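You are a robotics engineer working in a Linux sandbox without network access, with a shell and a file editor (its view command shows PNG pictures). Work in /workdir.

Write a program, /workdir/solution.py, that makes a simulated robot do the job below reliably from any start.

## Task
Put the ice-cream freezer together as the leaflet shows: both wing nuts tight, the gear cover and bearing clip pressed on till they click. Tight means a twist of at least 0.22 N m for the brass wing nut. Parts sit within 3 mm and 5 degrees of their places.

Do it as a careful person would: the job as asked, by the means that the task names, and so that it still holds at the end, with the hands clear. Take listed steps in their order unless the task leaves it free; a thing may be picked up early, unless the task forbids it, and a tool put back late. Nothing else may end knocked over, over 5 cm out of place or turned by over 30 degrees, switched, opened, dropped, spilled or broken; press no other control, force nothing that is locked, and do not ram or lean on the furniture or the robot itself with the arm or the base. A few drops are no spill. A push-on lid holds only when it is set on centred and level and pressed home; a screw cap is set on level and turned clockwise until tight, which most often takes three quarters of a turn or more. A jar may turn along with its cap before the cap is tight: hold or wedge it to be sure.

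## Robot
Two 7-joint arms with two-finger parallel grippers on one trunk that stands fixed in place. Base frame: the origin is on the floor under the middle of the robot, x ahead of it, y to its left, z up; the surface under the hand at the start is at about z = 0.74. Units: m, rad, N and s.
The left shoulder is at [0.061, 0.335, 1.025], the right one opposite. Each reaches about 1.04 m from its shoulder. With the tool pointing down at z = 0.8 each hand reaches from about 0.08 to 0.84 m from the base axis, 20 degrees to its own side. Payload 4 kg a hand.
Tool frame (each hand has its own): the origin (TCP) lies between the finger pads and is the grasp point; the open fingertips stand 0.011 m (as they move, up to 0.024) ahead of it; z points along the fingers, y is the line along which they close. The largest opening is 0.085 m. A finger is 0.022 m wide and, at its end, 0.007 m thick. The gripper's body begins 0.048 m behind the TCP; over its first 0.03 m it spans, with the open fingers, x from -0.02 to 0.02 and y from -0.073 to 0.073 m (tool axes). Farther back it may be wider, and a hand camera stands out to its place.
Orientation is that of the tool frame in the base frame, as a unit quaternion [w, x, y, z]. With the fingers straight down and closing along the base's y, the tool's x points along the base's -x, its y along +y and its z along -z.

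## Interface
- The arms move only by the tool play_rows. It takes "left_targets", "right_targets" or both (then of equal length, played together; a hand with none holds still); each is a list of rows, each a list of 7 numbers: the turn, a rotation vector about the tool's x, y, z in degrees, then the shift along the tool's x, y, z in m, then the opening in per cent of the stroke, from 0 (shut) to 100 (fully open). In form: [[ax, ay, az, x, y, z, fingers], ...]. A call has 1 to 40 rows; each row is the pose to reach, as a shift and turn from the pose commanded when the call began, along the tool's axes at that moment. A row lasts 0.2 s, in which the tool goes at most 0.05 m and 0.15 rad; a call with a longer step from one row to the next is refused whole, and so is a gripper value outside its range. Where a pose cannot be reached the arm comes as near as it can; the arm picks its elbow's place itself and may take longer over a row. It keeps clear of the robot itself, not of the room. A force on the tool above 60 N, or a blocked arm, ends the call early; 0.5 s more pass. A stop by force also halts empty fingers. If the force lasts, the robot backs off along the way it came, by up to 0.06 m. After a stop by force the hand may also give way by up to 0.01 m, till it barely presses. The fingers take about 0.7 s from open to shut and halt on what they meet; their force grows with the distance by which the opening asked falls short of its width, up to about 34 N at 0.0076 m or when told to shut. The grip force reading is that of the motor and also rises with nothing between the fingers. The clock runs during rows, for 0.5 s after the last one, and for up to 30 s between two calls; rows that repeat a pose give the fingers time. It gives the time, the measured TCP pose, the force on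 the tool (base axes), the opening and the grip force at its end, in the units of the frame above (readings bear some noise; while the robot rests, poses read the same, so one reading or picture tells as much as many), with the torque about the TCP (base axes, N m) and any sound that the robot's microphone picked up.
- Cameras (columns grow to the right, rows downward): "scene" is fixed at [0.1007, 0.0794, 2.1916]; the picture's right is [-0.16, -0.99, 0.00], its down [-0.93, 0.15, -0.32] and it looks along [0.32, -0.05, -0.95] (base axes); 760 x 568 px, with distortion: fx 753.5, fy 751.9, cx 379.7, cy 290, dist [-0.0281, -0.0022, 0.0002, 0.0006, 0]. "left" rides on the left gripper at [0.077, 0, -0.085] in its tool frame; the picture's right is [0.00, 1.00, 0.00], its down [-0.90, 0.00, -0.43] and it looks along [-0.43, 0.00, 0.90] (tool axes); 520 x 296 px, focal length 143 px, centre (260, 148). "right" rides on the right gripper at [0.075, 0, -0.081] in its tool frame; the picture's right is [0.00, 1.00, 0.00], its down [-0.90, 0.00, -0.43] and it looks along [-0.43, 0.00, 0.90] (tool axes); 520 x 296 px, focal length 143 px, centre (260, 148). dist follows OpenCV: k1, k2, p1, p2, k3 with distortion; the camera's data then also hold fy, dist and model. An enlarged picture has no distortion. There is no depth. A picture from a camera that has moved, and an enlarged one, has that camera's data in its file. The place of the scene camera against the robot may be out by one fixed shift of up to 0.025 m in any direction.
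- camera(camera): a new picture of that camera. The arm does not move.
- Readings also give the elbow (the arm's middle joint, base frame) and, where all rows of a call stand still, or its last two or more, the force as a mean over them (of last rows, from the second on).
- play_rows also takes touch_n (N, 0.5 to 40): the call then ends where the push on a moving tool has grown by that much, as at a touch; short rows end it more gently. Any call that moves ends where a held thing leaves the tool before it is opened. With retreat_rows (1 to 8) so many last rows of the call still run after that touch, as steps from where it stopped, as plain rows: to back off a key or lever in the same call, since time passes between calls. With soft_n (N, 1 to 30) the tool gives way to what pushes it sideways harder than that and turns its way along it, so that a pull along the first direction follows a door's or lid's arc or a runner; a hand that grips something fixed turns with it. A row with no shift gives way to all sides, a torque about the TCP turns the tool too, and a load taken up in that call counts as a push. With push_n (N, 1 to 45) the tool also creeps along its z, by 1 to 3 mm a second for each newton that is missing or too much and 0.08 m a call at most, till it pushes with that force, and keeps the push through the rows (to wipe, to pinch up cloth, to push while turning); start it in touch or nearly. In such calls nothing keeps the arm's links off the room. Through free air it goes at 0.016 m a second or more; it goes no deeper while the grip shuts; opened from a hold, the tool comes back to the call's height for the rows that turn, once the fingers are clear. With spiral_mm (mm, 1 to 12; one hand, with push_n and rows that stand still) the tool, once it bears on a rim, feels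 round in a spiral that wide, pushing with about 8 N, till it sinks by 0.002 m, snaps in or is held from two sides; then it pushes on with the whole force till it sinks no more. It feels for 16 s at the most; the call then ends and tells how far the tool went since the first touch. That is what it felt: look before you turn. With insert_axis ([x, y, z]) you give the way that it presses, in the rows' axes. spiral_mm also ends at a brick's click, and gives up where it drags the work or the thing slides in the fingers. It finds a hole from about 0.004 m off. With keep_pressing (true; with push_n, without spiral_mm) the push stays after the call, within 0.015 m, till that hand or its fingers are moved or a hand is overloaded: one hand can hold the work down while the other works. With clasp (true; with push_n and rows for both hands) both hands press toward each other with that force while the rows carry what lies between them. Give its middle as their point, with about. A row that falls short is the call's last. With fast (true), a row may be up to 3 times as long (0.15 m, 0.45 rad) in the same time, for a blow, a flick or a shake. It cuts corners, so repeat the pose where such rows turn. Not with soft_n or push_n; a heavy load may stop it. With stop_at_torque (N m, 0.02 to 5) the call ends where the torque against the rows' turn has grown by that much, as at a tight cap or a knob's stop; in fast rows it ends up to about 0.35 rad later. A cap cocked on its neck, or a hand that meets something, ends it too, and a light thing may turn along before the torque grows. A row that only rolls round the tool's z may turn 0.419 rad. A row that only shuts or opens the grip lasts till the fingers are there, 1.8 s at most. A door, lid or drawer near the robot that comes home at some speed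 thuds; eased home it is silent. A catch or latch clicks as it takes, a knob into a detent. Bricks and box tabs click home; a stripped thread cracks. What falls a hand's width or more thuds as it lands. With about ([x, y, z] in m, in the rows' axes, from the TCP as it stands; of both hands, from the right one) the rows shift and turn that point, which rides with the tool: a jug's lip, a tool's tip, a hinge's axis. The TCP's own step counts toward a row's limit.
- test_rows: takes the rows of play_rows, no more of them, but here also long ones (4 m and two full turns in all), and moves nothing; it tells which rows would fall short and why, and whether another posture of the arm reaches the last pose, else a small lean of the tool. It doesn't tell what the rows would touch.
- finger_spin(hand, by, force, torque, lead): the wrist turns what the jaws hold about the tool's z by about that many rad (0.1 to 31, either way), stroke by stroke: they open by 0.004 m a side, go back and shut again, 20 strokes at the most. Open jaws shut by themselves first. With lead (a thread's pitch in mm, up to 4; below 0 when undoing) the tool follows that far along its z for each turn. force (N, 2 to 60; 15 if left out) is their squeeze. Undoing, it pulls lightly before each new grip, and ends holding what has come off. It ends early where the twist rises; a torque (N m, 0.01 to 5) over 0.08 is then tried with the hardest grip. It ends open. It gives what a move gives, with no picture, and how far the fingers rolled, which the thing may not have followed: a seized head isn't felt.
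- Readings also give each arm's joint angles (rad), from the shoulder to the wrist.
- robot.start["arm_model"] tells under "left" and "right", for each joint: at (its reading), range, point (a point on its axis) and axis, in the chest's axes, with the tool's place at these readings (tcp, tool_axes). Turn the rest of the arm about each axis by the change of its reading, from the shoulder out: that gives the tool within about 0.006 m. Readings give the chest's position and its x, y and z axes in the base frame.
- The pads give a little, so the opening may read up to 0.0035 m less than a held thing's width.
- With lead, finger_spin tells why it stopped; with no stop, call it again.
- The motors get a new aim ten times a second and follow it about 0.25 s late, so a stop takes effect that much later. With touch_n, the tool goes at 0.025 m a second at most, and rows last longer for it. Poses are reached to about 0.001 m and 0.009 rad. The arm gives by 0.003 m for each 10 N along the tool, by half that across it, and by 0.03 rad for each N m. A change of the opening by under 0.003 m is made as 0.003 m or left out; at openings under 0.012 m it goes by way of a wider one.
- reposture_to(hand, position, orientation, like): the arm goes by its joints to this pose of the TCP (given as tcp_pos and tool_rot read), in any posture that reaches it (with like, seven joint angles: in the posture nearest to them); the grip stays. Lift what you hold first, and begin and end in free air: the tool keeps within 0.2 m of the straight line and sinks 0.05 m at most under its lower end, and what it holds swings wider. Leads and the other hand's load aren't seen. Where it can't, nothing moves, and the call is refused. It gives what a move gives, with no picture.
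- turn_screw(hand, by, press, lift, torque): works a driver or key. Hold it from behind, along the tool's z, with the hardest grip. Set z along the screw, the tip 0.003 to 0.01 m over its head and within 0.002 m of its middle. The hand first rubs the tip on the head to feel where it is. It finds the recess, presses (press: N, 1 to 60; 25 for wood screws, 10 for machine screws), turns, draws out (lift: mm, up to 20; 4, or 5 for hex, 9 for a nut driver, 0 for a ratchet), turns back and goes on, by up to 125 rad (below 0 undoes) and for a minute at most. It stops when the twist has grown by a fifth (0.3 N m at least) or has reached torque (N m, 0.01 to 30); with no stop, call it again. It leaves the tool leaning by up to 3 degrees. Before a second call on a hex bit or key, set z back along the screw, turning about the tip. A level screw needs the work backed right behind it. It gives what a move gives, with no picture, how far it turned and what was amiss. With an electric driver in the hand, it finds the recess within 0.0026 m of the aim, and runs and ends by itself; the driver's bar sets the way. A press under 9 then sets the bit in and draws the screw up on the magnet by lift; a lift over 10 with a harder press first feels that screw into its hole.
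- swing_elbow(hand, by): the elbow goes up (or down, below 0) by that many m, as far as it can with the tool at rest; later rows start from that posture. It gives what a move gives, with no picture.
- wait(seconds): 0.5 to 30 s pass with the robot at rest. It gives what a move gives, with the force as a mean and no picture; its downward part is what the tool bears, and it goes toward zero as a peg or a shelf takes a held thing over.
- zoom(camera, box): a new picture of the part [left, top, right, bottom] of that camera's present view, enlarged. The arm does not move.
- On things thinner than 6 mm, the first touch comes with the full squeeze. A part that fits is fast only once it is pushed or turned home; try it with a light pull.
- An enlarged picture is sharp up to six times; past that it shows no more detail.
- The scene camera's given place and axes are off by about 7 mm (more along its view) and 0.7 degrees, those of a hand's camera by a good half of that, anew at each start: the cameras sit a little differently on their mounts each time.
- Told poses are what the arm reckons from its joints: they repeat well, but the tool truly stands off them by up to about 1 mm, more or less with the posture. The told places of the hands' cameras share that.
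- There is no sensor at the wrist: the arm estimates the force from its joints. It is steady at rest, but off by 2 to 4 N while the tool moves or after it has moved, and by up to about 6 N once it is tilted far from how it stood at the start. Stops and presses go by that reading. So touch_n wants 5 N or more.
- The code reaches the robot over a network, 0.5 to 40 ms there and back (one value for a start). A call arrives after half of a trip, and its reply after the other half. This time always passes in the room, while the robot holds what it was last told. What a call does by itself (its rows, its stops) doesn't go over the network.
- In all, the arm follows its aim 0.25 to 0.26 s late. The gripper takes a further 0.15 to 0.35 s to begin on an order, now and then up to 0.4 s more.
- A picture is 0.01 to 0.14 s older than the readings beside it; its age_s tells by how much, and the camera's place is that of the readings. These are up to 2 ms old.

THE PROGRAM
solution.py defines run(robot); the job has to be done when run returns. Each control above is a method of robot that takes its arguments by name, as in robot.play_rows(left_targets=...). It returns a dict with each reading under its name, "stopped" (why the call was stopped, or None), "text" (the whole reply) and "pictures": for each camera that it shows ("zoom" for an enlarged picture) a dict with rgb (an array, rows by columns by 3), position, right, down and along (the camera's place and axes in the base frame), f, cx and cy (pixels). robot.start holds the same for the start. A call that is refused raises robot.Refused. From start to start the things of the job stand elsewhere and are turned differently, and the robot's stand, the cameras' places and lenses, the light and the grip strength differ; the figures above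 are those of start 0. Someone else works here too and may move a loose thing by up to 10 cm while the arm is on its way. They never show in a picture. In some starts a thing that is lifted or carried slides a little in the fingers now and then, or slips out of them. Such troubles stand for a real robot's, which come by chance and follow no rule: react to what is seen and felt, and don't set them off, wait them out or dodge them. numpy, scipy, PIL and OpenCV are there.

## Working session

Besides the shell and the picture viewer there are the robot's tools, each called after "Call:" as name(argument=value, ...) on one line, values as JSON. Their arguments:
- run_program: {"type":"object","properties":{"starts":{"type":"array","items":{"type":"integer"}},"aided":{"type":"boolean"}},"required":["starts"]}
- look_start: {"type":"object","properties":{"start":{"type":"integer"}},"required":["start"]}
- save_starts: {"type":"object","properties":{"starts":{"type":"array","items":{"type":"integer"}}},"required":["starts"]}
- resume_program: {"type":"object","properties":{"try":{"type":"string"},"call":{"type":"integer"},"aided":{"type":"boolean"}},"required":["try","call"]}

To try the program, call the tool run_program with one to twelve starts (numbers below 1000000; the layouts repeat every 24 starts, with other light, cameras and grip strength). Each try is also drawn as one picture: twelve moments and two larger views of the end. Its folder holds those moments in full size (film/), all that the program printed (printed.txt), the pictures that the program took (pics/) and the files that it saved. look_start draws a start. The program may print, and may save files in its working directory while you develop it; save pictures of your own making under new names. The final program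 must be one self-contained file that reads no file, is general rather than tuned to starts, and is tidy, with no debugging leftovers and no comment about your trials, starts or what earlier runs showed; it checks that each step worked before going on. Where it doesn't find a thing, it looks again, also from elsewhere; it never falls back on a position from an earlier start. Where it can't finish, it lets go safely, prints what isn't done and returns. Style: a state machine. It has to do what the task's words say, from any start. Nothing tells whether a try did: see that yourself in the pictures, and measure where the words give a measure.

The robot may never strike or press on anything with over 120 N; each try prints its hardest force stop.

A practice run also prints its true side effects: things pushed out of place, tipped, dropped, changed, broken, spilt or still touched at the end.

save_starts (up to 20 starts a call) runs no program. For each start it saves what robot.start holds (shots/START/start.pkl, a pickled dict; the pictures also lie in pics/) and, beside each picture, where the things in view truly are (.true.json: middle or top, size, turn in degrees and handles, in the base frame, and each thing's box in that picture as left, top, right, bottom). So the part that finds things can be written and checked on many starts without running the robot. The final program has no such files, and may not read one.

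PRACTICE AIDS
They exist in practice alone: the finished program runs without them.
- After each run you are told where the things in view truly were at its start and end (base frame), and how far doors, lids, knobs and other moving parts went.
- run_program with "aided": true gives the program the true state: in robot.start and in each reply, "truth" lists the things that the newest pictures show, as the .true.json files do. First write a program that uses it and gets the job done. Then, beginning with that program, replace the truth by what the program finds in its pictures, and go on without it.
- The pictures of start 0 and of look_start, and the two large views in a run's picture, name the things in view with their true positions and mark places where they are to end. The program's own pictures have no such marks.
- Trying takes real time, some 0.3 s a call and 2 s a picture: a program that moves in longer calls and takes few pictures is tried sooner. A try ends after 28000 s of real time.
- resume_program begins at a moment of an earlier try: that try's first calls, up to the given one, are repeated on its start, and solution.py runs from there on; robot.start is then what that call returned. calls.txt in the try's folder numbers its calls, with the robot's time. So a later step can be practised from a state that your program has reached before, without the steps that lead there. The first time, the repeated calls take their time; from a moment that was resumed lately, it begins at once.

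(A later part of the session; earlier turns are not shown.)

Call:
run_program(starts=[10,4,3], aided=true)

```text
start 10: the program ran to its end; ended at 663 s after 380 calls; force stops 0; side effects: none; picture: runs/008_start10/film.png
truly, at the start (base frame, m): wooden freezer tub middle [0.576, 0.07, 0.827], turned -91.0 degrees; cream cylinder middle [0.764, 0.114, 0.802], turned 147.0 degrees; dasher middle [0.509, 0.287, 0.82], turned -62.0 degrees; white scraper middle [0.704, 0.279, 0.804], turned -74.0 degrees; white scraper middle [0.686, 0.345, 0.804], turned 106.0 degrees; cylinder lid middle [0.652, 0.457, 0.749], turned 44.0 degrees; blue gear frame middle [0.682, -0.193, 0.76], turned -94.0 degrees; black spacer middle [0.461, 0.505, 0.753], turned 130.0 degrees; black spacer middle [0.427, 0.151, 0.753], turned 180.0 degrees; brass crown gear middle [0.553, -0.096, 0.751], turned -105.0 degrees; freezer crank middle [0.457, -0.157, 0.751], turned 153.0 degrees; brass wing nut middle [0.845, -0.312, 0.751], turned 93.0 degrees; brass wing nut middle [0.7, -0.4, 0.751], turned 55.0 degrees; blue gear cover middle [0.811, -0.034, 0.754], turned 179.0 degrees; black bearing clip middle [0.553, -0.211, 0.75], turned -167.0 degrees
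truly, at the end (base frame, m): wooden freezer tub middle [0.572, 0.081, 0.827], turned -100.0 degrees; cream cylinder middle [0.572, 0.08, 0.814], turned 107.0 degrees; dasher middle [0.573, 0.08, 0.836], turned -71.0 degrees; cylinder lid middle [0.572, 0.08, 0.88], turned -10.0 degrees; blue gear frame middle [0.611, 0.073, 0.907], turned -100.0 degrees; black spacer middle [0.554, -0.017, 0.878], turned 66.0 degrees; black spacer middle [0.59, 0.178, 0.878], turned 125.0 degrees; brass crown gear middle [0.581, 0.081, 0.922], turned -43.0 degrees; freezer crank middle [0.668, 0.065, 0.876], turned -101.0 degrees; brass wing nut middle [0.59, 0.178, 0.916], turned -149.0 degrees; brass wing nut middle [0.555, -0.017, 0.917], turned -113.0 degrees; blue gear cover middle [0.811, 0.047, 0.754], turned 179.0 degrees; black bearing clip middle [0.672, 0.062, 0.91], turned -101.0 degrees
left 0 t 663.2

start 4: the program ran to its end; ended at 714 s after 350 calls; force stops 0; side effects: none; picture: runs/008_start4/film.png
truly, at the start (base frame, m): wooden freezer tub middle [0.596, 0.062, 0.827], turned -91.0 degrees; cream cylinder middle [0.78, 0.024, 0.802], turned 46.0 degrees; dasher middle [0.496, 0.267, 0.82], turned 61.0 degrees; white scraper middle [0.66, 0.4, 0.804], turned -111.0 degrees; white scraper middle [0.684, 0.463, 0.804], turned 69.0 degrees; cylinder lid middle [0.508, 0.467, 0.749], turned 114.0 degrees; blue gear frame middle [0.69, -0.203, 0.76], turned -86.0 degrees; black spacer middle [0.586, 0.239, 0.753], turned -91.0 degrees; black spacer middle [0.792, 0.228, 0.753], turned -180.0 degrees; brass crown gear middle [0.501, -0.355, 0.751], turned 155.0 degrees; freezer crank middle [0.53, -0.166, 0.751], turned 179.0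 degrees; brass wing nut middle [0.699, -0.39, 0.751], turned -20.0 degrees; brass wing nut middle [0.504, -0.437, 0.751], turned 117.0 degrees; blue gear cover middle [0.718, -0.119, 0.754], turned -103.0 degrees; black bearing clip middle [0.81, -0.197, 0.75], turned -177.0 degrees
truly, at the end (base frame, m): wooden freezer tub middle [0.598, 0.064, 0.827], turned -92.0 degrees; dasher middle [0.598, 0.064, 0.837], turned 43.0 degrees; white scraper middle [0.58, 0.047, 0.822], turned -137.0 degrees; cylinder lid middle [0.599, 0.064, 0.88], turned 72.0 degrees; blue gear frame middle [0.637, 0.063, 0.908], turned -92.0 degrees; black spacer middle [0.593, -0.035, 0.878], turned -176.0 degrees; black spacer middle [0.602, 0.163, 0.878], turned 168.0 degrees; brass crown gear middle [0.601, 0.064, 0.912], turned -137.0 degrees; freezer crank middle [0.696, 0.06, 0.881], turned -92.0 degrees; brass wing nut middle [0.602, 0.163, 0.914], turned 55.0 degrees; brass wing nut middle [0.594, -0.035, 0.915], turned -119.0 degrees; blue gear cover middle [0.598, 0.064, 0.944], turned -80.0 degrees; black bearing clip middle [0.81, -0.197, 0.75], turned -177.0 degrees; drying stand middle [0.672, 0.431, 0.792], turned -111.0 degrees
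Traceback (most recent call last):
  File "solution.py", line 1096, in dev_run
    try: job.run()
         ~~~~~~~^^
  File "solution.py", line 828, in run
    state = state()
  File "solution.py", line 1091, in wrapped
    r = fn()
  File "solution.py", line 908, in choose
    raise Trouble(f"there is no way to take the {step.kind.name}")
<run_path>.Trouble: there is no way to take the bearing clip

left 1 t 714.3

start 3: the program ran to its end; ended at 569 s after 337 calls; force stops 0; side effects: none; picture: runs/008_start3/film.png
truly, at the start (base frame, m): wooden freezer tub middle [0.623, 0.1, 0.827], turned -95.0 degrees; cream cylinder middle [0.717, 0.301, 0.802], turned 108.0 degrees; dasher middle [0.567, 0.321, 0.82], turned 33.0 degrees; white scraper middle [0.731, 0.408, 0.804], turned -77.0 degrees; white scraper middle [0.715, 0.474, 0.804], turned 103.0 degrees; cylinder lid middle [0.506, 0.477, 0.749], turned -98.0 degrees; blue gear frame middle [0.691, -0.162, 0.76], turned -98.0 degrees; black spacer middle [0.452, 0.195, 0.753], turned 12.0 degrees; black spacer middle [0.445, 0.284, 0.753], turned -130.0 degrees; brass crown gear middle [0.468, 0.068, 0.751], turned -22.0 degrees; freezer crank middle [0.502, -0.195, 0.751], turned 143.0 degrees; brass wing nut middle [0.832, -0.128, 0.751], turned 155.0 degrees; brass wing nut middle [0.64, -0.442, 0.751], turned 23.0 degrees; blue gear cover middle [0.799, 0.163, 0.754], turned 161.0 degrees; black bearing clip middle [0.81, 0.0, 0.75], turned 111.0 degrees
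truly, at the end (base frame, m): wooden freezer tub middle [0.629, 0.101, 0.827], turned -99.0 degrees; cream cylinder middle [0.63, 0.101, 0.814], turned 82.0 degrees; dasher middle [0.63, 0.101, 0.839], turned 95.0 degrees; cylinder lid middle [0.631, 0.101, 0.88], turned -143.0 degrees; blue gear frame middle [0.668, 0.095, 0.907], turned -99.0 degrees; black spacer middle [0.644, 0.199, 0.878], turned -23.0 degrees; black spacer middle [0.614, 0.003, 0.878], turned -159.0 degrees; brass crown gear middle [0.632, 0.101, 0.914], turned 5.0 degrees; freezer crank middle [0.725, 0.084, 0.878], turned -97.0 degrees; brass wing nut middle [0.614, 0.003, 0.915], turned -104.0 degrees; blue gear cover middle [0.801, 0.163, 0.754], turned 160.0 degrees; black bearing clip middle [0.81, 0.0, 0.75], turned 111.0 degrees; leaflet middle [0.98, 0.059, 0.873], turned -88.0 degrees; drying stand middle [0.723, 0.443, 0.792], turned -77.0 degrees
 File "solution.py", line 1091, in wrapped
    r = fn()
  File "solution.py", line 946, in carry
    self.travel(arm, arm.over(point, seat, self.safe_height(arm, seat)))
    ~~~~~~~~~~~^^^^^^^^^^^^^^^^^^^^^^^^^^^^^^^^^^^^^^^^^^^^^^^^^^^^^^^^^
  File "solution.py", line 854, in travel
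    self.go(arm, goal, opening)
    ~~~~~~~^^^^^^^^^^^^^^^^^^^^
  File "solution.py", line 860, in go
    self.check_move(arm)
    ~~~~~~~~~~~~~~~^^^^^
  File "solution.py", line 864, in check_move
    raise Trouble(f"the {arm.side} arm was stopped: {arm.stopped}")
<run_path>.Trouble: the left arm was stopped: stopped in row 5 (left hand): the held thing left the tool; the commanded pose is now the measured one

left 2 t 569.2
```

```bash
cd /workdir; grep -v "^\[.*\]   [lr] [0-9]*r  (" runs/008_start10/log.txt | grep -v "== \(approach\|grasp\|carry\|release\|check\|choose\)" | cut -c1-230 | head -150
```

```text
[  0    0.0] == wake cream cylinder
[  6   19.4] == survey cream cylinder
[  6   19.4] fingers left 0.8430032747030121 (2.2 3.6 1.0 -0.2 0.0 0.6)
[ 24   46.0] mount left 0.7492311415017351 (2.6 2.9 0.6 -0.3 -0.2 0.2) (575.8 69.6 740.0 -90.9 0.0 0.0) TRUE (576 70 740) yaw -91 tilt 0
[ 24   46.0] fingers right 0.8220895453740826 (0.9 0.9 -8.0 -0.1 -0.1 0.2)
[ 43   74.3] mount right 0.7920487829140268 (0.5 0.6 -8.7 -0.2 0.1 0.0) (575.4 69.6 740.0 -90.8 0.0 0.0) TRUE (576 70 740) yaw -91 tilt 0
[ 43   74.3]   PLAN left  cream cylinder cost 1.0 (750.8 156.2 864.3 12.0 -10.0 -0.0) -> (583.4 113.1 876.3 -15.8 -10.0 -0.0) cpu 0.1
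[ 46   86.0]   FIT#0 cream cylinder [26] share 0.75 d(0.1 0.8 0.0 0.0 0.0 -0.0) (763.4 113.4 740.0 147.0 0.0 0.0) TRUE (764 114 740) yaw 147 tilt 0
[ 48   88.7]   l 5r {'touch_n': 7.0} (750.3 155.2 872.2 12.1 -9.7 0.2) e(0.0 -0.4 -0.1 0.2 0.3 0.1) F(-0 -2 -1) Tz0.21 w20.8  
[ 49   89.8]   l 3r {'touch_n': 7.0} (750.1 155.8 864.9 12.2 -10.1 -0.2) e(-0.2 0.2 0.6 -0.1 -0.2 0.2) F(-0 -2 -2) Tz0.18 w20.8  
[ 51   91.1]   FIT#1 cream cylinder [27] share 0.57 d(2.1 1.2 0.0 0.0 0.0 -0.0) (761.0 113.5 740.0 147.0 0.0 0.0) TRUE (761 114 740) yaw 145 tilt 1
[ 54   96.5]   FIT#2 tub [28] share 0.72 d(-0.2 0.6 0.0 0.0 0.0 -0.1) (576.0 69.8 740.0 -90.9 0.0 0.0) TRUE (576 70 740) yaw -91 tilt 0
[ 54   96.5] == insert cream cylinder
[ 56   99.2]   FIT#3 cream cylinder [29] share 0.63 d(-1.4 -5.4 3.1 -1.6 1.2 -0.0) (581.4 71.4 782.9 119.1 1.2 -1.8) TRUE (576 70 780) yaw 117 tilt 1
[ 56   99.2]   FIT#4 cream cylinder [29] share 0.61 d(-0.2 -0.1 0.0 -0.0 0.0 0.0) (576.1 69.9 779.8 119.1 0.1 -0.2) TRUE (576 70 780) yaw 117 tilt 1
[ 57  100.2]   l 2r {'touch_n': 7.0} (586.2 112.2 897.7 -15.8 -9.9 0.1) e(0.1 -0.7 0.1 -0.2 0.2 -0.1) F(-0 -1 -5) Tz-0.03 w4.0  
[ 58  101.3]   l 3r {'touch_n': 7.0} (586.3 112.9 892.6 -15.8 -9.8 0.3) e(0.2 0.0 -0.0 0.1 0.3 -0.0) F(1 -1 -4) Tz0.15 w4.0  
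[ 59  103.0]   l 6r {'touch_n': 7.0} (586.0 113.5 884.5 -15.9 -10.2 0.6) e(-0.1 0.6 -0.1 0.2 -0.2 -0.0) F(1 -1 -4) Tz0.09 w4.0  
[ 60  103.7]   l 1r {'touch_n': 7.0} (585.5 112.6 880.5 -15.8 -10.2 0.3) e(-0.6 -0.3 -0.1 -0.1 -0.1 -0.0) F(2 -2 -7) Tz0.05 w4.0  
[ 61  105.6]   l 8r {'touch_n': 7.0} (585.9 112.9 876.6 -15.8 -10.2 0.1) e(-0.2 0.0 8.0 -0.2 -0.1 -0.1) F(2 -2 -4) Tz0.08 w4.0 stopped in row 7 (left hand): the force on the tool changed by as much as was asked; the commanded pose
[ 62  107.0]   l 6r {'touch_n': 7.0} (586.0 112.9 876.6 -15.8 -10.2 0.1) e(-0.1 0.0 8.0 -0.2 -0.1 -0.1) F(1 -1 -5) Tz0.05 w4.0 stopped in row 4 (left hand): the force on the tool changed by as much as was asked; the commanded pose
[ 67  111.8]   FIT#5 cream cylinder [30, 31] share 0.72 d(-0.5 0.6 0.9 0.0 0.0 -0.0) (575.8 69.1 752.9 119.1 0.0 0.0) TRUE (576 69 752) yaw 116 tilt 0
[ 67  111.8]   PLAN left  dasher cost 0.0 (509.0 287.0 875.9 -17.0 0.0 -0.0) -> (575.8 69.1 891.8 -15.9 0.0 -0.0) cpu 0.0
[ 69  114.3]   FIT#6 dasher [32] share 0.70 d(-0.5 -0.1 0.0 0.0 0.0 0.2) (508.6 287.4 740.0 -61.8 0.0 0.0) TRUE (509 287 740) yaw -62 tilt 0
[ 71  117.8]   l 10r {'touch_n': 7.0} (508.2 287.9 884.3 -16.8 0.0 -0.0) e(-0.4 0.5 0.4 0.0 -0.0 0.0) F(1 -2 -0) Tz0.03 w28.0  
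[ 72  119.0]   l 3r {'touch_n': 7.0} (508.9 288.0 875.3 -16.8 0.0 -0.0) e(0.3 0.6 -0.6 0.0 -0.0 0.0) F(-2 -1 -1) Tz0.04 w28.0  
[ 74  120.5]   FIT#7 dasher [33] share 0.62 d(-0.4 0.2 0.0 0.0 0.0 0.1) (508.6 287.8 740.0 -61.7 0.0 0.0) TRUE (509 287 740) yaw -62 tilt 0
[ 77  125.6]   FIT#8 cream cylinder [34] share 0.71 d(0.0 -0.5 0.0 0.0 0.0 -0.0) (576.2 69.4 752.9 119.1 0.0 0.0) TRUE (576 69 752) yaw 116 tilt 0
[ 77  125.6] == insert dasher
[ 79  127.4]   FIT#9 dasher [35] share 0.68 d(0.3 0.3 2.5 -0.4 0.1 -0.4) (576.9 69.8 898.2 -61.1 0.0 -0.3) TRUE (577 70 896) yaw -61 tilt 0
[ 79  127.4]   FIT#10 dasher [35] share 0.66 d(-0.2 -0.1 0.0 0.0 0.0 -0.4) (576.3 70.1 895.7 -61.1 -0.1 0.1) TRUE (577 70 896) yaw -61 tilt 0
[ 80  128.4]   l 2r {'touch_n': 7.0} (576.4 69.1 1022.2 -15.2 0.0 -0.0) e(-0.2 -0.3 -1.0 0.0 -0.0 0.3) F(-0 -2 -2) Tz0.01 w12.0  
[ 81  129.4]   l 2r {'touch_n': 7.0} (577.5 69.6 1018.6 -15.7 -0.1 0.0) e(0.9 0.2 0.4 -0.0 -0.1 -0.3) F(-0 -2 -1) Tz-0.01 w12.0  
[ 82  131.1]   l 6r {'touch_n': 7.0} (576.4 69.6 1010.5 -15.2 -0.1 0.0) e(-0.2 0.2 0.3 -0.0 -0.1 0.3) F(1 -0 -2) Tz0.01 w12.0  
[ 83  136.4]   l 24r {'touch_n': 7.0} (575.9 69.2 895.1 -15.6 0.0 -0.0) e(-0.7 -0.2 -0.1 0.0 -0.0 -0.1) F(1 -2 -2) Tz0.02 w12.0  
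[ 84  138.4]   l 8r {'touch_n': 7.0} (576.4 69.0 891.1 -15.6 0.0 0.1) e(-0.2 -0.4 7.9 0.1 -0.0 -0.1) F(1 -0 -3) Tz-0.02 w12.0 stopped in row 7 (left hand): the force on the tool changed by as much as was asked; the commanded pose 
[ 85  140.0]   l 6r {'touch_n': 7.0} (576.5 69.0 891.1 -15.6 0.0 -0.0) e(-0.1 -0.4 7.9 -0.0 -0.0 -0.1) F(0 -0 -2) Tz-0.03 w12.0 stopped in row 5 (left hand): the force on the tool changed by as much as was asked; the commanded pos
[ 90  144.7]   FIT#11 dasher [36, 37] share 0.69 d(0.6 0.4 0.6 0.0 0.0 0.0) (576.8 69.1 756.5 -60.8 0.0 0.0) TRUE (577 69 756) yaw -61 tilt 0
[ 90  144.7]   PLAN left  scraper cost 0.1 (704.0 280.5 861.2 -74.0 4.0 -0.0) -> (587.5 49.9 876.9 -60.8 0.0 -0.0) cpu 0.0
[ 92  148.6]   FIT#12 scraper [38] share 0.81 d(-0.8 0.1 0.0 -0.0 0.0 0.4) (703.4 283.0 850.5 -73.6 4.0 0.0) TRUE (703 282 850) yaw -74 tilt 4
[ 94  150.7]   l 3r {'touch_n': 7.0} (704.2 282.0 868.8 -73.2 4.4 -0.0) e(0.3 0.7 -0.5 0.4 0.2 0.3) F(-1 -1 0) Tz0.06 w22.8  
[ 95  151.8]   l 3r {'touch_n': 7.0} (703.7 280.9 860.9 -73.6 3.7 0.2) e(-0.2 -0.4 -0.4 -0.2 -0.2 -0.1) F(2 -2 -0) Tz0.09 w22.8  
[ 97  153.2]   FIT#13 scraper [39] share 0.76 d(-0.4 -0.4 -0.0 0.0 -0.0 0.0) (702.9 283.3 850.5 -73.5 4.0 0.0) TRUE (703 282 850) yaw -74 tilt 4
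[100  158.5]   FIT#14 dasher [40] share 0.75 d(0.2 0.5 0.0 0.0 0.0 0.1) (577.3 69.1 756.5 -60.8 0.0 0.0) TRUE (577 69 756) yaw -61 tilt 0
[100  158.5] == insert scraper
[102  160.5]   FIT#15 scraper [41] share 0.77 d(2.2 0.0 3.1 -0.2 0.0 -0.3) (588.8 48.8 990.2 -61.2 -0.0 -0.0) TRUE (588 50 987) yaw -61 tilt 0
[102  160.5]   FIT#16 scraper [41] share 0.74 d(-0.1 -0.0 0.0 0.0 -0.0 -0.0) (587.6 50.8 987.0 -61.0 -0.1 0.1) TRUE (588 50 987) yaw -61 tilt 0
[103  161.5]   l 2r {'touch_n': 7.0} (588.4 50.3 991.3 -60.9 -0.3 0.3) e(0.0 1.0 0.2 0.0 -0.2 -0.1) F(1 -1 -1) Tz0.08 w14.4  
[104  162.6]   l 3r {'touch_n': 7.0} (588.0 49.0 985.6 -60.9 -0.1 -0.1) e(-0.4 -0.3 -0.5 0.0 0.3 -0.1) F(1 -2 -1) Tz0.07 w14.4  
[105  164.2]   l 5r {'touch_n': 7.0} (588.1 49.1 978.5 -60.9 -0.3 0.3) e(-0.3 -0.2 0.4 0.0 -0.2 -0.1) F(-1 -1 -3) Tz-0.05 w14.4  
[106  167.9]   l 16r {'touch_n': 7.0} (588.7 49.4 902.8 -60.4 -0.3 0.2) e(0.3 0.1 -0.3 -0.0 -0.0 0.4) F(2 -1 -2) Tz0.12 w14.4  
[107  168.8]   l 2r {'touch_n': 7.0} (588.5 49.5 898.2 -60.9 -0.3 0.2) e(0.1 0.2 0.1 -0.0 -0.0 -0.1) F(0 -2 -2) Tz0.07 w14.4  
[108  170.5]   l 6r {'touch_n': 7.0} (588.1 49.6 891.3 -60.9 -0.3 0.3) e(-0.3 0.3 1.2 0.0 -0.2 -0.1) F(0 -0 0) Tz0.04 w14.4  
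[109  171.7]   l 3r {'touch_n': 7.0} (588.3 48.5 879.7 -60.9 -0.1 -0.1) e(-0.1 -0.8 -1.4 0.0 0.3 -0.1) F(0 -2 -2) Tz-0.09 w14.4  
[110  173.4]   l 8r {'touch_n': 7.0} (588.7 48.8 877.4 -60.9 -0.1 -0.1) e(0.3 -0.5 8.3 0.0 0.3 -0.1) F(0 -3 -0) Tz-0.05 w14.4 stopped in row 6 (left hand): the force on the tool changed by as much as was asked; the commanded pose 
[111  175.1]   l 6r {'touch_n': 7.0} (588.4 48.9 877.4 -60.9 -0.3 0.3) e(0.0 -0.4 8.3 0.0 -0.2 -0.1) F(0 -1 -1) Tz-0.02 w14.4 stopped in row 6 (left hand): the force on the tool changed by as much as was asked; the commanded pose 
[116  179.8]   FIT#17 scraper [42, 43] share 0.62 d(-2.2 -0.3 -5.0 0.0 0.0 1.8) (586.2 52.5 861.0 -59.0 0.0 0.0) TRUE (588 49 866) yaw -61 tilt 1
[116  179.8]   PLAN left  scraper cost 0.2 (686.0 343.5 861.2 -74.0 -4.0 -0.0) -> (566.6 88.3 876.9 -60.8 0.0 -0.0) cpu 0.0
[118  183.0]   FIT#18 scraper [44] share 0.77 d(-0.1 0.1 0.0 -0.0 -0.0 0.1) (686.4 341.7 850.4 106.1 4.0 0.0) TRUE (687 341 850) yaw 106 tilt 4
[120  185.1]   l 3r {'touch_n': 7.0} (686.3 343.5 869.4 -73.7 -4.1 0.1) e(0.4 0.1 0.1 -0.1 -0.1 0.3) F(0 -2 -2) Tz0.08 w23.2  
[121  186.2]   l 3r {'touch_n': 7.0} (685.7 343.6 861.8 -73.7 -4.1 0.1) e(-0.2 0.2 0.5 -0.1 -0.1 0.3) F(1 -2 -0) Tz0.06 w23.2  
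[123  187.8]   FIT#19 scraper [45] share 0.79 d(0.5 -0.1 0.0 -0.0 -0.0 0.4) (686.3 342.2 850.4 106.5 4.0 0.0) TRUE (686 340 850) yaw 106 tilt 3
[126  193.3]   FIT#20 dasher [46] share 0.73 d(1.1 0.3 0.0 0.0 0.0 -0.5) (578.1 68.3 756.5 -61.3 0.0 0.0) TRUE (578 68 756) yaw -62 tilt 0
[126  193.3] == insert scraper
[128  194.9]   FIT#21 scraper [47] share 0.76 d(-0.8 0.1 1.1 -0.2 -0.3 0.6) (568.9 85.9 988.4 119.5 -0.4 -0.2) TRUE (569 86 988) yaw 118 tilt 1
[128  194.9]   FIT#22 scraper [47] share 0.74 d(0.0 0.0 0.0 0.0 -0.0 0.4) (568.6 86.7 987.3 119.3 -0.2 -0.0) TRUE (569 86 988) yaw 118 tilt 1
[129  195.9]   l 2r {'touch_n': 7.0} (566.9 87.7 991.2 -62.0 0.3 -0.0) e(-0.5 0.2 0.1 0.2 0.0 0.0) F(2 -2 -0) Tz-0.06 w14.4  
[130  197.0]   l 3r {'touch_n': 7.0} (567.6 87.4 985.6 -62.0 -0.5 0.0) e(0.2 -0.1 -0.5 -0.5 -0.4 0.0) F(2 -1 -1) Tz0.05 w14.4  
[131  198.5]   l 5r {'touch_n': 7.0} (567.9 87.8 978.7 -62.0 0.2 0.1) e(0.5 0.3 0.6 0.2 -0.1 0.0) F(1 -2 -1) Tz0.07 w14.4  
[132  202.3]   l 16r {'touch_n': 7.0} (566.5 87.3 902.2 -62.0 0.3 -0.0) e(-0.9 -0.2 -0.9 0.2 0.0 0.0) F(1 -2 -1) Tz0.02 w14.4  
[133  203.2]   l 2r {'touch_n': 7.0} (567.5 87.1 898.4 -62.5 -0.1 -0.4) e(0.1 -0.4 0.3 -0.3 0.2 -0.5) F(1 -0 -0) Tz0.01 w14.4  
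[134  204.9]   l 6r {'touch_n': 7.0} (567.5 88.4 890.1 -62.0 0.3 0.1) e(0.1 0.9 -0.0 0.3 -0.0 0.0) F(-0 -2 -1) Tz0.03 w14.4  
[135  205.8]   l 2r {'touch_n': 7.0} (567.2 87.0 881.4 -61.8 -0.1 -0.2) e(-0.2 -0.5 0.3 -0.2 0.0 0.2) F(1 -1 -1) Tz0.05 w14.4  
[136  207.8]   l 9r {'touch_n': 7.0} (567.4 87.5 877.2 -61.8 -0.1 -0.2) e(-0.0 0.0 8.1 -0.2 0.0 0.2) F(0 -1 1) Tz0.05 w14.4 stopped in row 7 (left hand): the force on the tool changed by as much as was asked; the commanded pose no
[137  209.4]   l 6r {'touch_n': 7.0} (567.4 87.6 877.2 -62.0 0.2 0.0) e(-0.0 0.1 8.1 0.1 -0.0 0.0) F(-0 -0 0) Tz0.00 w14.4 stopped in row 5 (left hand): the force on the tool changed by as much as was asked; the commanded pose now
[142  214.0]   FIT#23 scraper [48, 49] share 0.79 d(0.3 -0.3 0.6 0.0 0.0 -0.4) (568.1 87.1 866.6 118.3 0.0 0.0) TRUE (568 87 866) yaw 118 tilt 3
[142  214.0]   PLAN left  lid cost 0.0 (652.0 457.0 774.1 14.0 0.0 -0.0) -> (576.2 69.4 906.9 -30.9 0.0 -0.0) cpu 0.0
[144  219.2]   FIT#24 lid [50] share 0.71 d(-0.4 -0.3 0.0 0.0 0.0 0.0) (651.9 456.6 740.0 44.0 0.0 0.0) TRUE (652 457 740) yaw 44 tilt 0
[146  221.4]   l 3r {'touch_n': 7.0} (652.5 456.7 782.1 14.3 0.2 0.1) e(0.6 0.1 0.0 0.1 0.2 0.3) F(-0 -2 -2) Tz0.04 w42.4  
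[147  222.5]   l 3r {'touch_n': 7.0} (652.0 456.4 774.5 13.7 -0.2 -0.3) e(0.1 -0.2 0.4 -0.2 -0.3 -0.3) F(1 -3 -3) Tz0.13 w42.4  
[149  224.0]   FIT#25 lid [51] share 0.58 d(-0.4 0.4 0.0 0.0 0.0 0.0) (651.4 456.5 740.0 44.0 0.0 0.0) TRUE (652 456 740) yaw 44 tilt 0
[152  230.3]   FIT#26 cream cylinder [52] share 0.71 d(-0.2 0.2 0.0 0.0 0.0 0.0) (576.1 69.2 752.9 119.1 0.0 0.0) TRUE (576 69 752) yaw 116 tilt 0
[152  230.3] == insert lid
[154  231.9]   FIT#27 lid [53] share 0.76 d(0.5 -0.8 1.5 -0.3 -0.1 -0.0) (576.4 68.0 924.6 -0.8 -0.1 -0.4) TRUE (576 68 923) yaw -1 tilt 0
[154  231.9]   FIT#28 lid [53] share 0.60 d(-0.1 0.0 0.0 -0.0 0.0 0.0) (575.9 68.7 923.1 -0.8 0.0 -0.0) TRUE (576 68 923) yaw -1 tilt 0
[155  232.9]   l 2r {'touch_n': 7.0} (576.1 68.5 950.5 -31.1 -0.1 -0.3) e(-0.2 -0.2 0.1 -0.0 0.1 0.1) F(-0 -2 -3) Tz0.09 w27.6  
[156  234.1]   l 3r {'touch_n': 7.0} (576.7 68.9 945.7 -31.5 0.1 0.2) e(0.4 0.2 0.3 0.5 -0.0 -0.3) F(1 -2 -3) Tz0.00 w27.6  
[157  235.8]   l 6r {'touch_n': 7.0} (576.0 68.9 936.5 -31.0 -0.6 -0.2) e(-0.3 0.2 -0.9 -0.2 -0.4 0.2) F(0 -2 -2) Tz-0.05 w27.6  
[158  237.1]   l 4r {'touch_n': 7.0} (576.6 68.8 921.2 -31.6 -0.2 -0.3) e(0.3 0.1 -0.2 -0.0 0.0 -0.4) F(1 -2 -2) Tz0.00 w27.6  
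[159  238.0]   l 2r {'touch_n': 7.0} (576.6 68.6 917.6 -31.0 -0.2 -0.3) e(0.3 -0.1 1.2 -0.0 0.0 0.2) F(1 -2 -2) Tz-0.04 w27.6  
[160  240.0]   l 7r {'touch_n': 7.0} (576.3 68.8 907.4 -31.0 -0.2 -0.3) e(-0.0 0.1 -1.0 -0.0 0.0 0.2) F(0 -1 -2) Tz0.02 w27.6  
[161  241.8]   l 6r {'touch_n': 7.0} (576.6 68.7 905.3 -31.5 -0.3 -0.2) e(0.3 -0.0 5.9 0.0 -0.1 -0.3) F(-0 -0 -0) Tz-0.01 w27.6 stopped in row 6 (left hand): the force on the tool changed by as much as was asked; the commanded pos
[162  243.4]   l 4r {'touch_n': 7.0} (576.6 68.6 905.3 -31.3 -0.3 -0.2) e(0.3 -0.1 5.9 0.0 -0.1 -0.1) F(1 -2 -1) Tz0.05 w27.6 stopped in row 4 (left hand): the force on the tool changed by as much as was asked; the commanded pose 
[167  247.8]   FIT#29 lid [54, 55] share 0.81 d(1.0 -0.5 0.2 0.0 0.0 -12.2) (577.1 68.6 873.1 -13.0 0.0 0.0) TRUE (577 68 871) yaw -1 tilt 0
[167  247.8]   PLAN left  spacer cost 0.0 (461.0 505.0 769.3 25.0 0.0 -0.0) -> (574.5 -29.3 895.3 -30.9 0.0 -0.0) cpu 0.1
[169  252.7]   FIT#30 spacer [56] share 0.82 d(0.9 0.7 0.0 0.0 0.0 0.0) (459.9 505.2 740.0 130.0 0.0 0.0) TRUE (461 505 740) yaw 130 tilt 0
[171  255.2]   l 5r {'touch_n': 7.0} (460.3 504.9 777.1 25.1 -0.1 0.3) e(0.4 -0.3 -0.2 0.3 0.1 0.1) F(1 -2 -2) Tz-0.02 w45.6  
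[172  256.4]   l 3r {'touch_n': 7.0} (460.2 505.3 769.5 25.1 0.1 -0.1) e(0.3 0.1 0.2 -0.1 0.1 0.1) F(0 -2 -0) Tz0.01 w45.6  
[174  257.7]   FIT#31 spacer [57] share 0.72 d(0.1 0.3 0.0 0.0 0.0 -0.0) (459.6 505.1 740.0 130.0 0.0 0.0) TRUE (461 505 740) yaw 130 tilt 0
[177  264.8]   FIT#32 tub [58] share 0.75 d(-0.4 -0.1 0.0 0.0 0.0 0.0) (575.9 70.2 740.0 -90.9 0.0 0.0) TRUE (576 70 740) yaw -91 tilt 0
[177  264.8] == insert spacer
[179  266.4]   FIT#33 spacer [59] share 0.78 d(-0.1 -0.7 0.8 -0.3 -0.1 -0.0) (575.3 -29.0 930.5 74.2 -0.5 -0.3) TRUE (576 -30 930) yaw 74 tilt 0
[179  266.4]   FIT#34 spacer [59] share 0.76 d(0.0 0.0 0.0 -0.0 0.0 0.0) (574.7 -28.7 929.7 74.2 -0.4 -0.0) TRUE (576 -30 930) yaw 74 tilt 0
[180  267.4]   l 2r {'touch_n': 7.0} (575.1 -29.4 954.4 -31.3 0.5 -0.3) e(0.2 -0.1 0.8 0.0 0.4 -0.5) F(-1 -2 -2) Tz-0.09 w31.6  
[181  268.5]   l 3r {'touch_n': 7.0} (574.4 -29.3 948.6 -30.7 0.1 -0.1) e(-0.5 0.0 0.0 -0.1 -0.0 0.0) F(1 -1 -2) Tz0.02 w31.6  
[182  270.3]   l 6r {'touch_n': 7.0} (574.3 -29.3 939.8 -30.7 0.2 -0.2) e(-0.6 0.0 -0.8 -0.0 0.1 0.0) F(-2 1 -0) Tz-0.04 w31.6  
[183  272.0]   l 9r {'touch_n': 7.0} (574.4 -29.3 927.2 -30.7 0.1 -0.1) e(-0.5 0.0 27.6 -0.1 -0.0 0.0) F(-0 -2 -1) Tz-0.04 w31.6 stopped in row 6 (left hand): the force on the tool changed by as much as was asked; the commanded po
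[184  273.0]   l 6r {'touch_n': 7.0} (574.7 -29.5 927.2 -30.7 -0.1 -0.2) e(-0.2 -0.2 27.6 -0.2 -0.1 0.0) F(1 -1 -2) Tz-0.08 w31.6 stopped in row 3 (left hand): the force on the tool changed by as much as was asked; the commanded p
[185  274.5]   l 27r {'touch_n': 7.0} (574.7 -29.6 927.1 -30.7 0.1 -0.1) e(-0.2 -0.3 39.5 -0.1 -0.0 0.0) F(0 -1 -1) Tz-0.07 w31.6 stopped in row 5 (left hand): the force on the tool changed by as much as was asked; the commanded p
[190  278.7]   FIT#35 spacer [60, 61] share 0.82 d(-0.3 -0.8 -0.2 0.0 0.0 5.0) (575.0 -29.4 865.8 79.1 0.0 0.0) TRUE (575 -30 865) yaw 77 tilt 0
[190  278.7]   PLAN left  spacer cost 0.0 (427.0 151.0 769.3 30.0 0.0 -0.0) -> (577.3 169.3 895.3 -15.9 0.0 -0.0) cpu 0.1
[192  283.4]   FIT#36 spacer [62] share 0.81 d(0.9 0.6 0.0 0.0 0.0 -0.0) (426.1 150.4 740.0 180.0 0.0 0.0) TRUE (427 151 740) yaw 180 tilt 0
[194  285.9]   l 5r {'touch_n': 7.0} (425.7 149.4 777.7 30.1 0.1 0.0) e(-0.4 -1.0 0.4 -0.0 0.1 0.1) F(1 -1 -1) Tz0.00 w46.4  
[195  287.1]   l 3r {'touch_n': 7.0} (426.1 151.0 769.5 29.7 -0.3 -0.3) e(0.0 0.6 0.2 -0.1 -0.4 -0.3) F(1 -1 -2) Tz0.01 w46.4  
[197  288.4]   FIT#37 spacer [63] share 0.74 d(0.8 -0.5 0.0 0.0 0.0 -0.0) (425.3 150.9 740.0 180.0 0.0 0.0) TRUE (426 151 740) yaw 179 tilt 0
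[200  294.1]   FIT#38 tub [64] share 0.62 d(0.8 -0.7 0.0 0.0 0.0 0.0) (575.2 69.4 740.0 -90.9 0.0 0.0) TRUE (575 69 740) yaw -91 tilt 0
[200  294.1] == insert spacer
[202  295.7]   FIT#39 spacer [65] share 0.77 d(-0.3 -0.1 0.3 -0.1 0.4 0.0) (576.5 167.9 931.7 133.8 0.6 -0.2) TRUE (577 167 931) yaw 133 tilt 0
[202  295.7]   FIT#40 spacer [65] share 0.76 d(-0.0 0.1 -0.0 -0.0 -0.0 0.0) (576.2 168.1 931.4 133.8 0.3 -0.1) TRUE (577 167 931) yaw 133 tilt 0
[203  296.7]   l 2r {'touch_n': 7.0} (577.7 168.6 953.1 -16.0 -0.0 -0.3) e(0.3 0.3 -0.4 0.0 0.2 0.2) F(1 -2 -3) Tz0.07 w31.6  
[204  297.6]   l 2r {'touch_n': 7.0} (576.8 167.8 949.1 -16.4 -0.6 -0.4) e(-0.6 -0.5 0.6 -0.2 -0.3 -0.2) F(1 -2 -2) Tz-0.01 w31.6  
[205  299.4]   l 6r {'touch_n': 7.0} (577.2 168.5 939.3 -15.9 0.1 -0.4) e(-0.2 0.2 -1.2 0.0 0.3 0.3) F(-1 -1 -2) Tz-0.06 w31.6  
[206  301.5]   l 8r {'touch_n': 7.0} (577.7 168.6 900.4 -16.6 -0.5 -0.4) e(0.3 0.3 0.9 -0.1 -0.2 -0.3) F(-1 -1 -2) Tz0.01 w31.6  
[207  303.6]   l 9r {'touch_n': 7.0} (577.6 168.6 894.7 -16.0 -0.5 0.1) e(0.2 0.3 7.2 0.3 -0.3 0.2) F(0 -2 0) Tz0.05 w31.6 stopped in row 8 (left hand): the force on the tool changed by as much as was asked; the commanded pose now
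[208  305.0]   l 5r {'touch_n': 7.0} (577.7 168.7 894.8 -16.0 -0.4 -0.4) e(0.3 0.4 7.3 -0.1 -0.1 0.2) F(0 -2 -0) Tz0.00 w31.6 stopped in row 5 (left hand): the force on the tool changed by as much as was asked; the commanded pose 
[213  309.6]   FIT#41 spacer [66, 67] share 0.81 d(-1.1 -0.9 -0.0 0.0 0.0 0.0) (578.0 168.4 866.0 134.1 0.0 0.0) TRUE (578 168 865) yaw 133 tilt 0
[213  309.6]   PLAN right  gear frame cost 0.2 (645.1 -190.4 777.8 26.0 0.0 -0.0) -> (575.2 69.4 928.8 29.1 0.0 -0.0) cpu 0.0
[216  317.0]   FIT#42 gear frame [68] share 0.63 d(-0.4 -0.6 0.0 0.0 0.0 0.5) (644.6 -190.0 740.0 -93.5 0.0 0.0) TRUE (645 -190 740) yaw -94 tilt 0
[218  319.8]   r 6r {'touch_n': 7.0} (643.8 -190.1 784.9 26.5 0.4 0.2) e(-0.8 -0.1 -0.9 0.0 0.5 0.0) F(-1 0 -1) Tz0.01 w80.4  
[219  321.1]   r 3r {'touch_n': 7.0} (645.3 -189.6 778.6 26.5 -0.1 -0.1) e(0.7 0.4 0.8 -0.1 -0.1 0.0) F(-0 0 -1) Tz-0.09 w80.4  
[221  322.9]   FIT#43 gear frame [69] share 0.55 d(0.4 0.2 0.0 0.0 0.0 0.3) (644.7 -190.5 740.0 -93.2 0.0 0.0) TRUE (645 -190 740) yaw -94 tilt 0
[226  330.4]   FIT#44 tub [70, 71] share 0.71 d(-0.6 0.4 0.0 0.0 0.0 -0.1) (575.6 70.0 740.0 -91.0 0.0 0.0) TRUE (576 69 740) yaw -91 tilt 0
[226  330.4] == insert gear frame
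[228  332.2]   FIT#45 gear frame [72] share 0.63 d(-0.5 0.2 1.4 -0.1 -0.2 -0.3) (575.4 70.1 932.7 -91.5 0.1 0.1) TRUE (576 70 931) yaw -92 tilt 0
[228  332.2]   FIT#46 gear frame [72] share 0.58 d(-0.3 0.1 0.0 -0.0 0.0 -0.2) (575.2 69.9 931.3 -91.4 0.3 0.2) TRUE (576 70 931) yaw -92 tilt 0
[229  333.4]   r 2r {'touch_n': 7.0} (576.0 71.4 962.1 29.0 -0.2 -0.1) e(-0.1 1.0 -0.7 -0.2 -0.1 0.1) F(-0 1 -5) Tz-0.13 w63.6  
[230  334.3]   r 2r {'touch_n': 7.0} (576.4 69.9 957.9 28.9 -0.4 0.2) e(0.3 -0.5 0.1 0.1 -0.1 -0.0) F(0 1 -7) Tz-0.06 w63.6  
[231  336.0]   r 6r {'touch_n': 7.0} (575.9 70.4 950.1 28.9 0.0 -0.0) e(-0.2 -0.0 0.3 -0.3 0.2 -0.0) F(-0 -1 -4) Tz-0.27 w63.6  
[232  337.4]   r 4r {'touch_n': 7.0} (576.6 69.7 936.1 29.2 -0.7 1.1) e(0.5 -0.7 2.3 1.0 0.1 0.3) F(0 -2 -0) Tz0.17 w63.6  
[233  339.0]   r 10r {'touch_n': 7.0} (576.5 69.7 935.7 29.3 -0.5 0.5) e(0.4 -0.7 13.9 0.4 -0.0 0.4) F(-1 -2 -3) Tz0.03 w63.6 stopped in row 6 (right hand): the force on the tool changed by as much as was asked; the commanded pose
[238  343.2]   FIT#47 gear frame [73, 74] share 0.52 d(0.1 1.7 2.9 0.0 0.0 0.6) (577.3 69.9 893.9 -90.3 0.0 0.0) TRUE (578 70 874) yaw -91 tilt 10
[238  343.2]   PLAN right  wing nut cost 0.0 (700.0 -400.0 767.0 -35.0 0.0 -0.0) -> (574.0 -29.1 942.0 29.0 0.0 -0.0) cpu 0.0
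[240  348.7]   FIT#48 wing nut [75] share 0.85 d(0.9 0.8 0.0 0.0 0.0 0.9) (699.8 -398.8 740.0 55.9 0.0 0.0) TRUE (700 -400 740) yaw 55 tilt 0
[242  351.0]   r 4r {'touch_n': 7.0} (699.3 -399.3 774.4 -33.8 -0.5 -0.3) e(-0.5 -0.5 -0.6 -0.5 -0.2 0.3) F(0 -0 -0) Tz0.03 w56.4  
[243  352.1]   r 3r {'touch_n': 7.0} (699.9 -398.6 767.2 -34.3 0.4 0.0) e(0.1 0.2 0.2 0.2 0.3 -0.2) F(0 -1 -1) Tz0.06 w56.4  
[245  353.9]   FIT#49 wing nut [76] share 0.82 d(0.7 0.3 0.0 0.0 0.0 0.7) (700.0 -398.1 740.0 56.6 0.0 0.0) TRUE (701 -399 740) yaw 55 tilt 1
[248  360.5]   FIT#50 tub [77] share 0.75 d(0.2 -0.2 0.0 0.0 0.0 0.0) (575.4 69.8 740.0 -91.0 0.0 0.0) TRUE (576 69 740) yaw -91 tilt 0
[248  360.5] == insert wing nut
[250  362.1]   FIT#51 wing nut [78] share 0.84 d(0.1 -0.3 0.7 0.3 -0.7 -0.5) (573.8 -29.6 931.5 118.9 -0.5 0.3) TRUE (575 -30 931) yaw 118 tilt 1
[250  362.1]   FIT#52 wing nut [78] share 0.83 d(0.0 0.1 0.0 -0.0 -0.0 0.1) (573.5 -29.9 930.8 119.5 0.3 0.1) TRUE (575 -30 931) yaw 118 tilt 1
```

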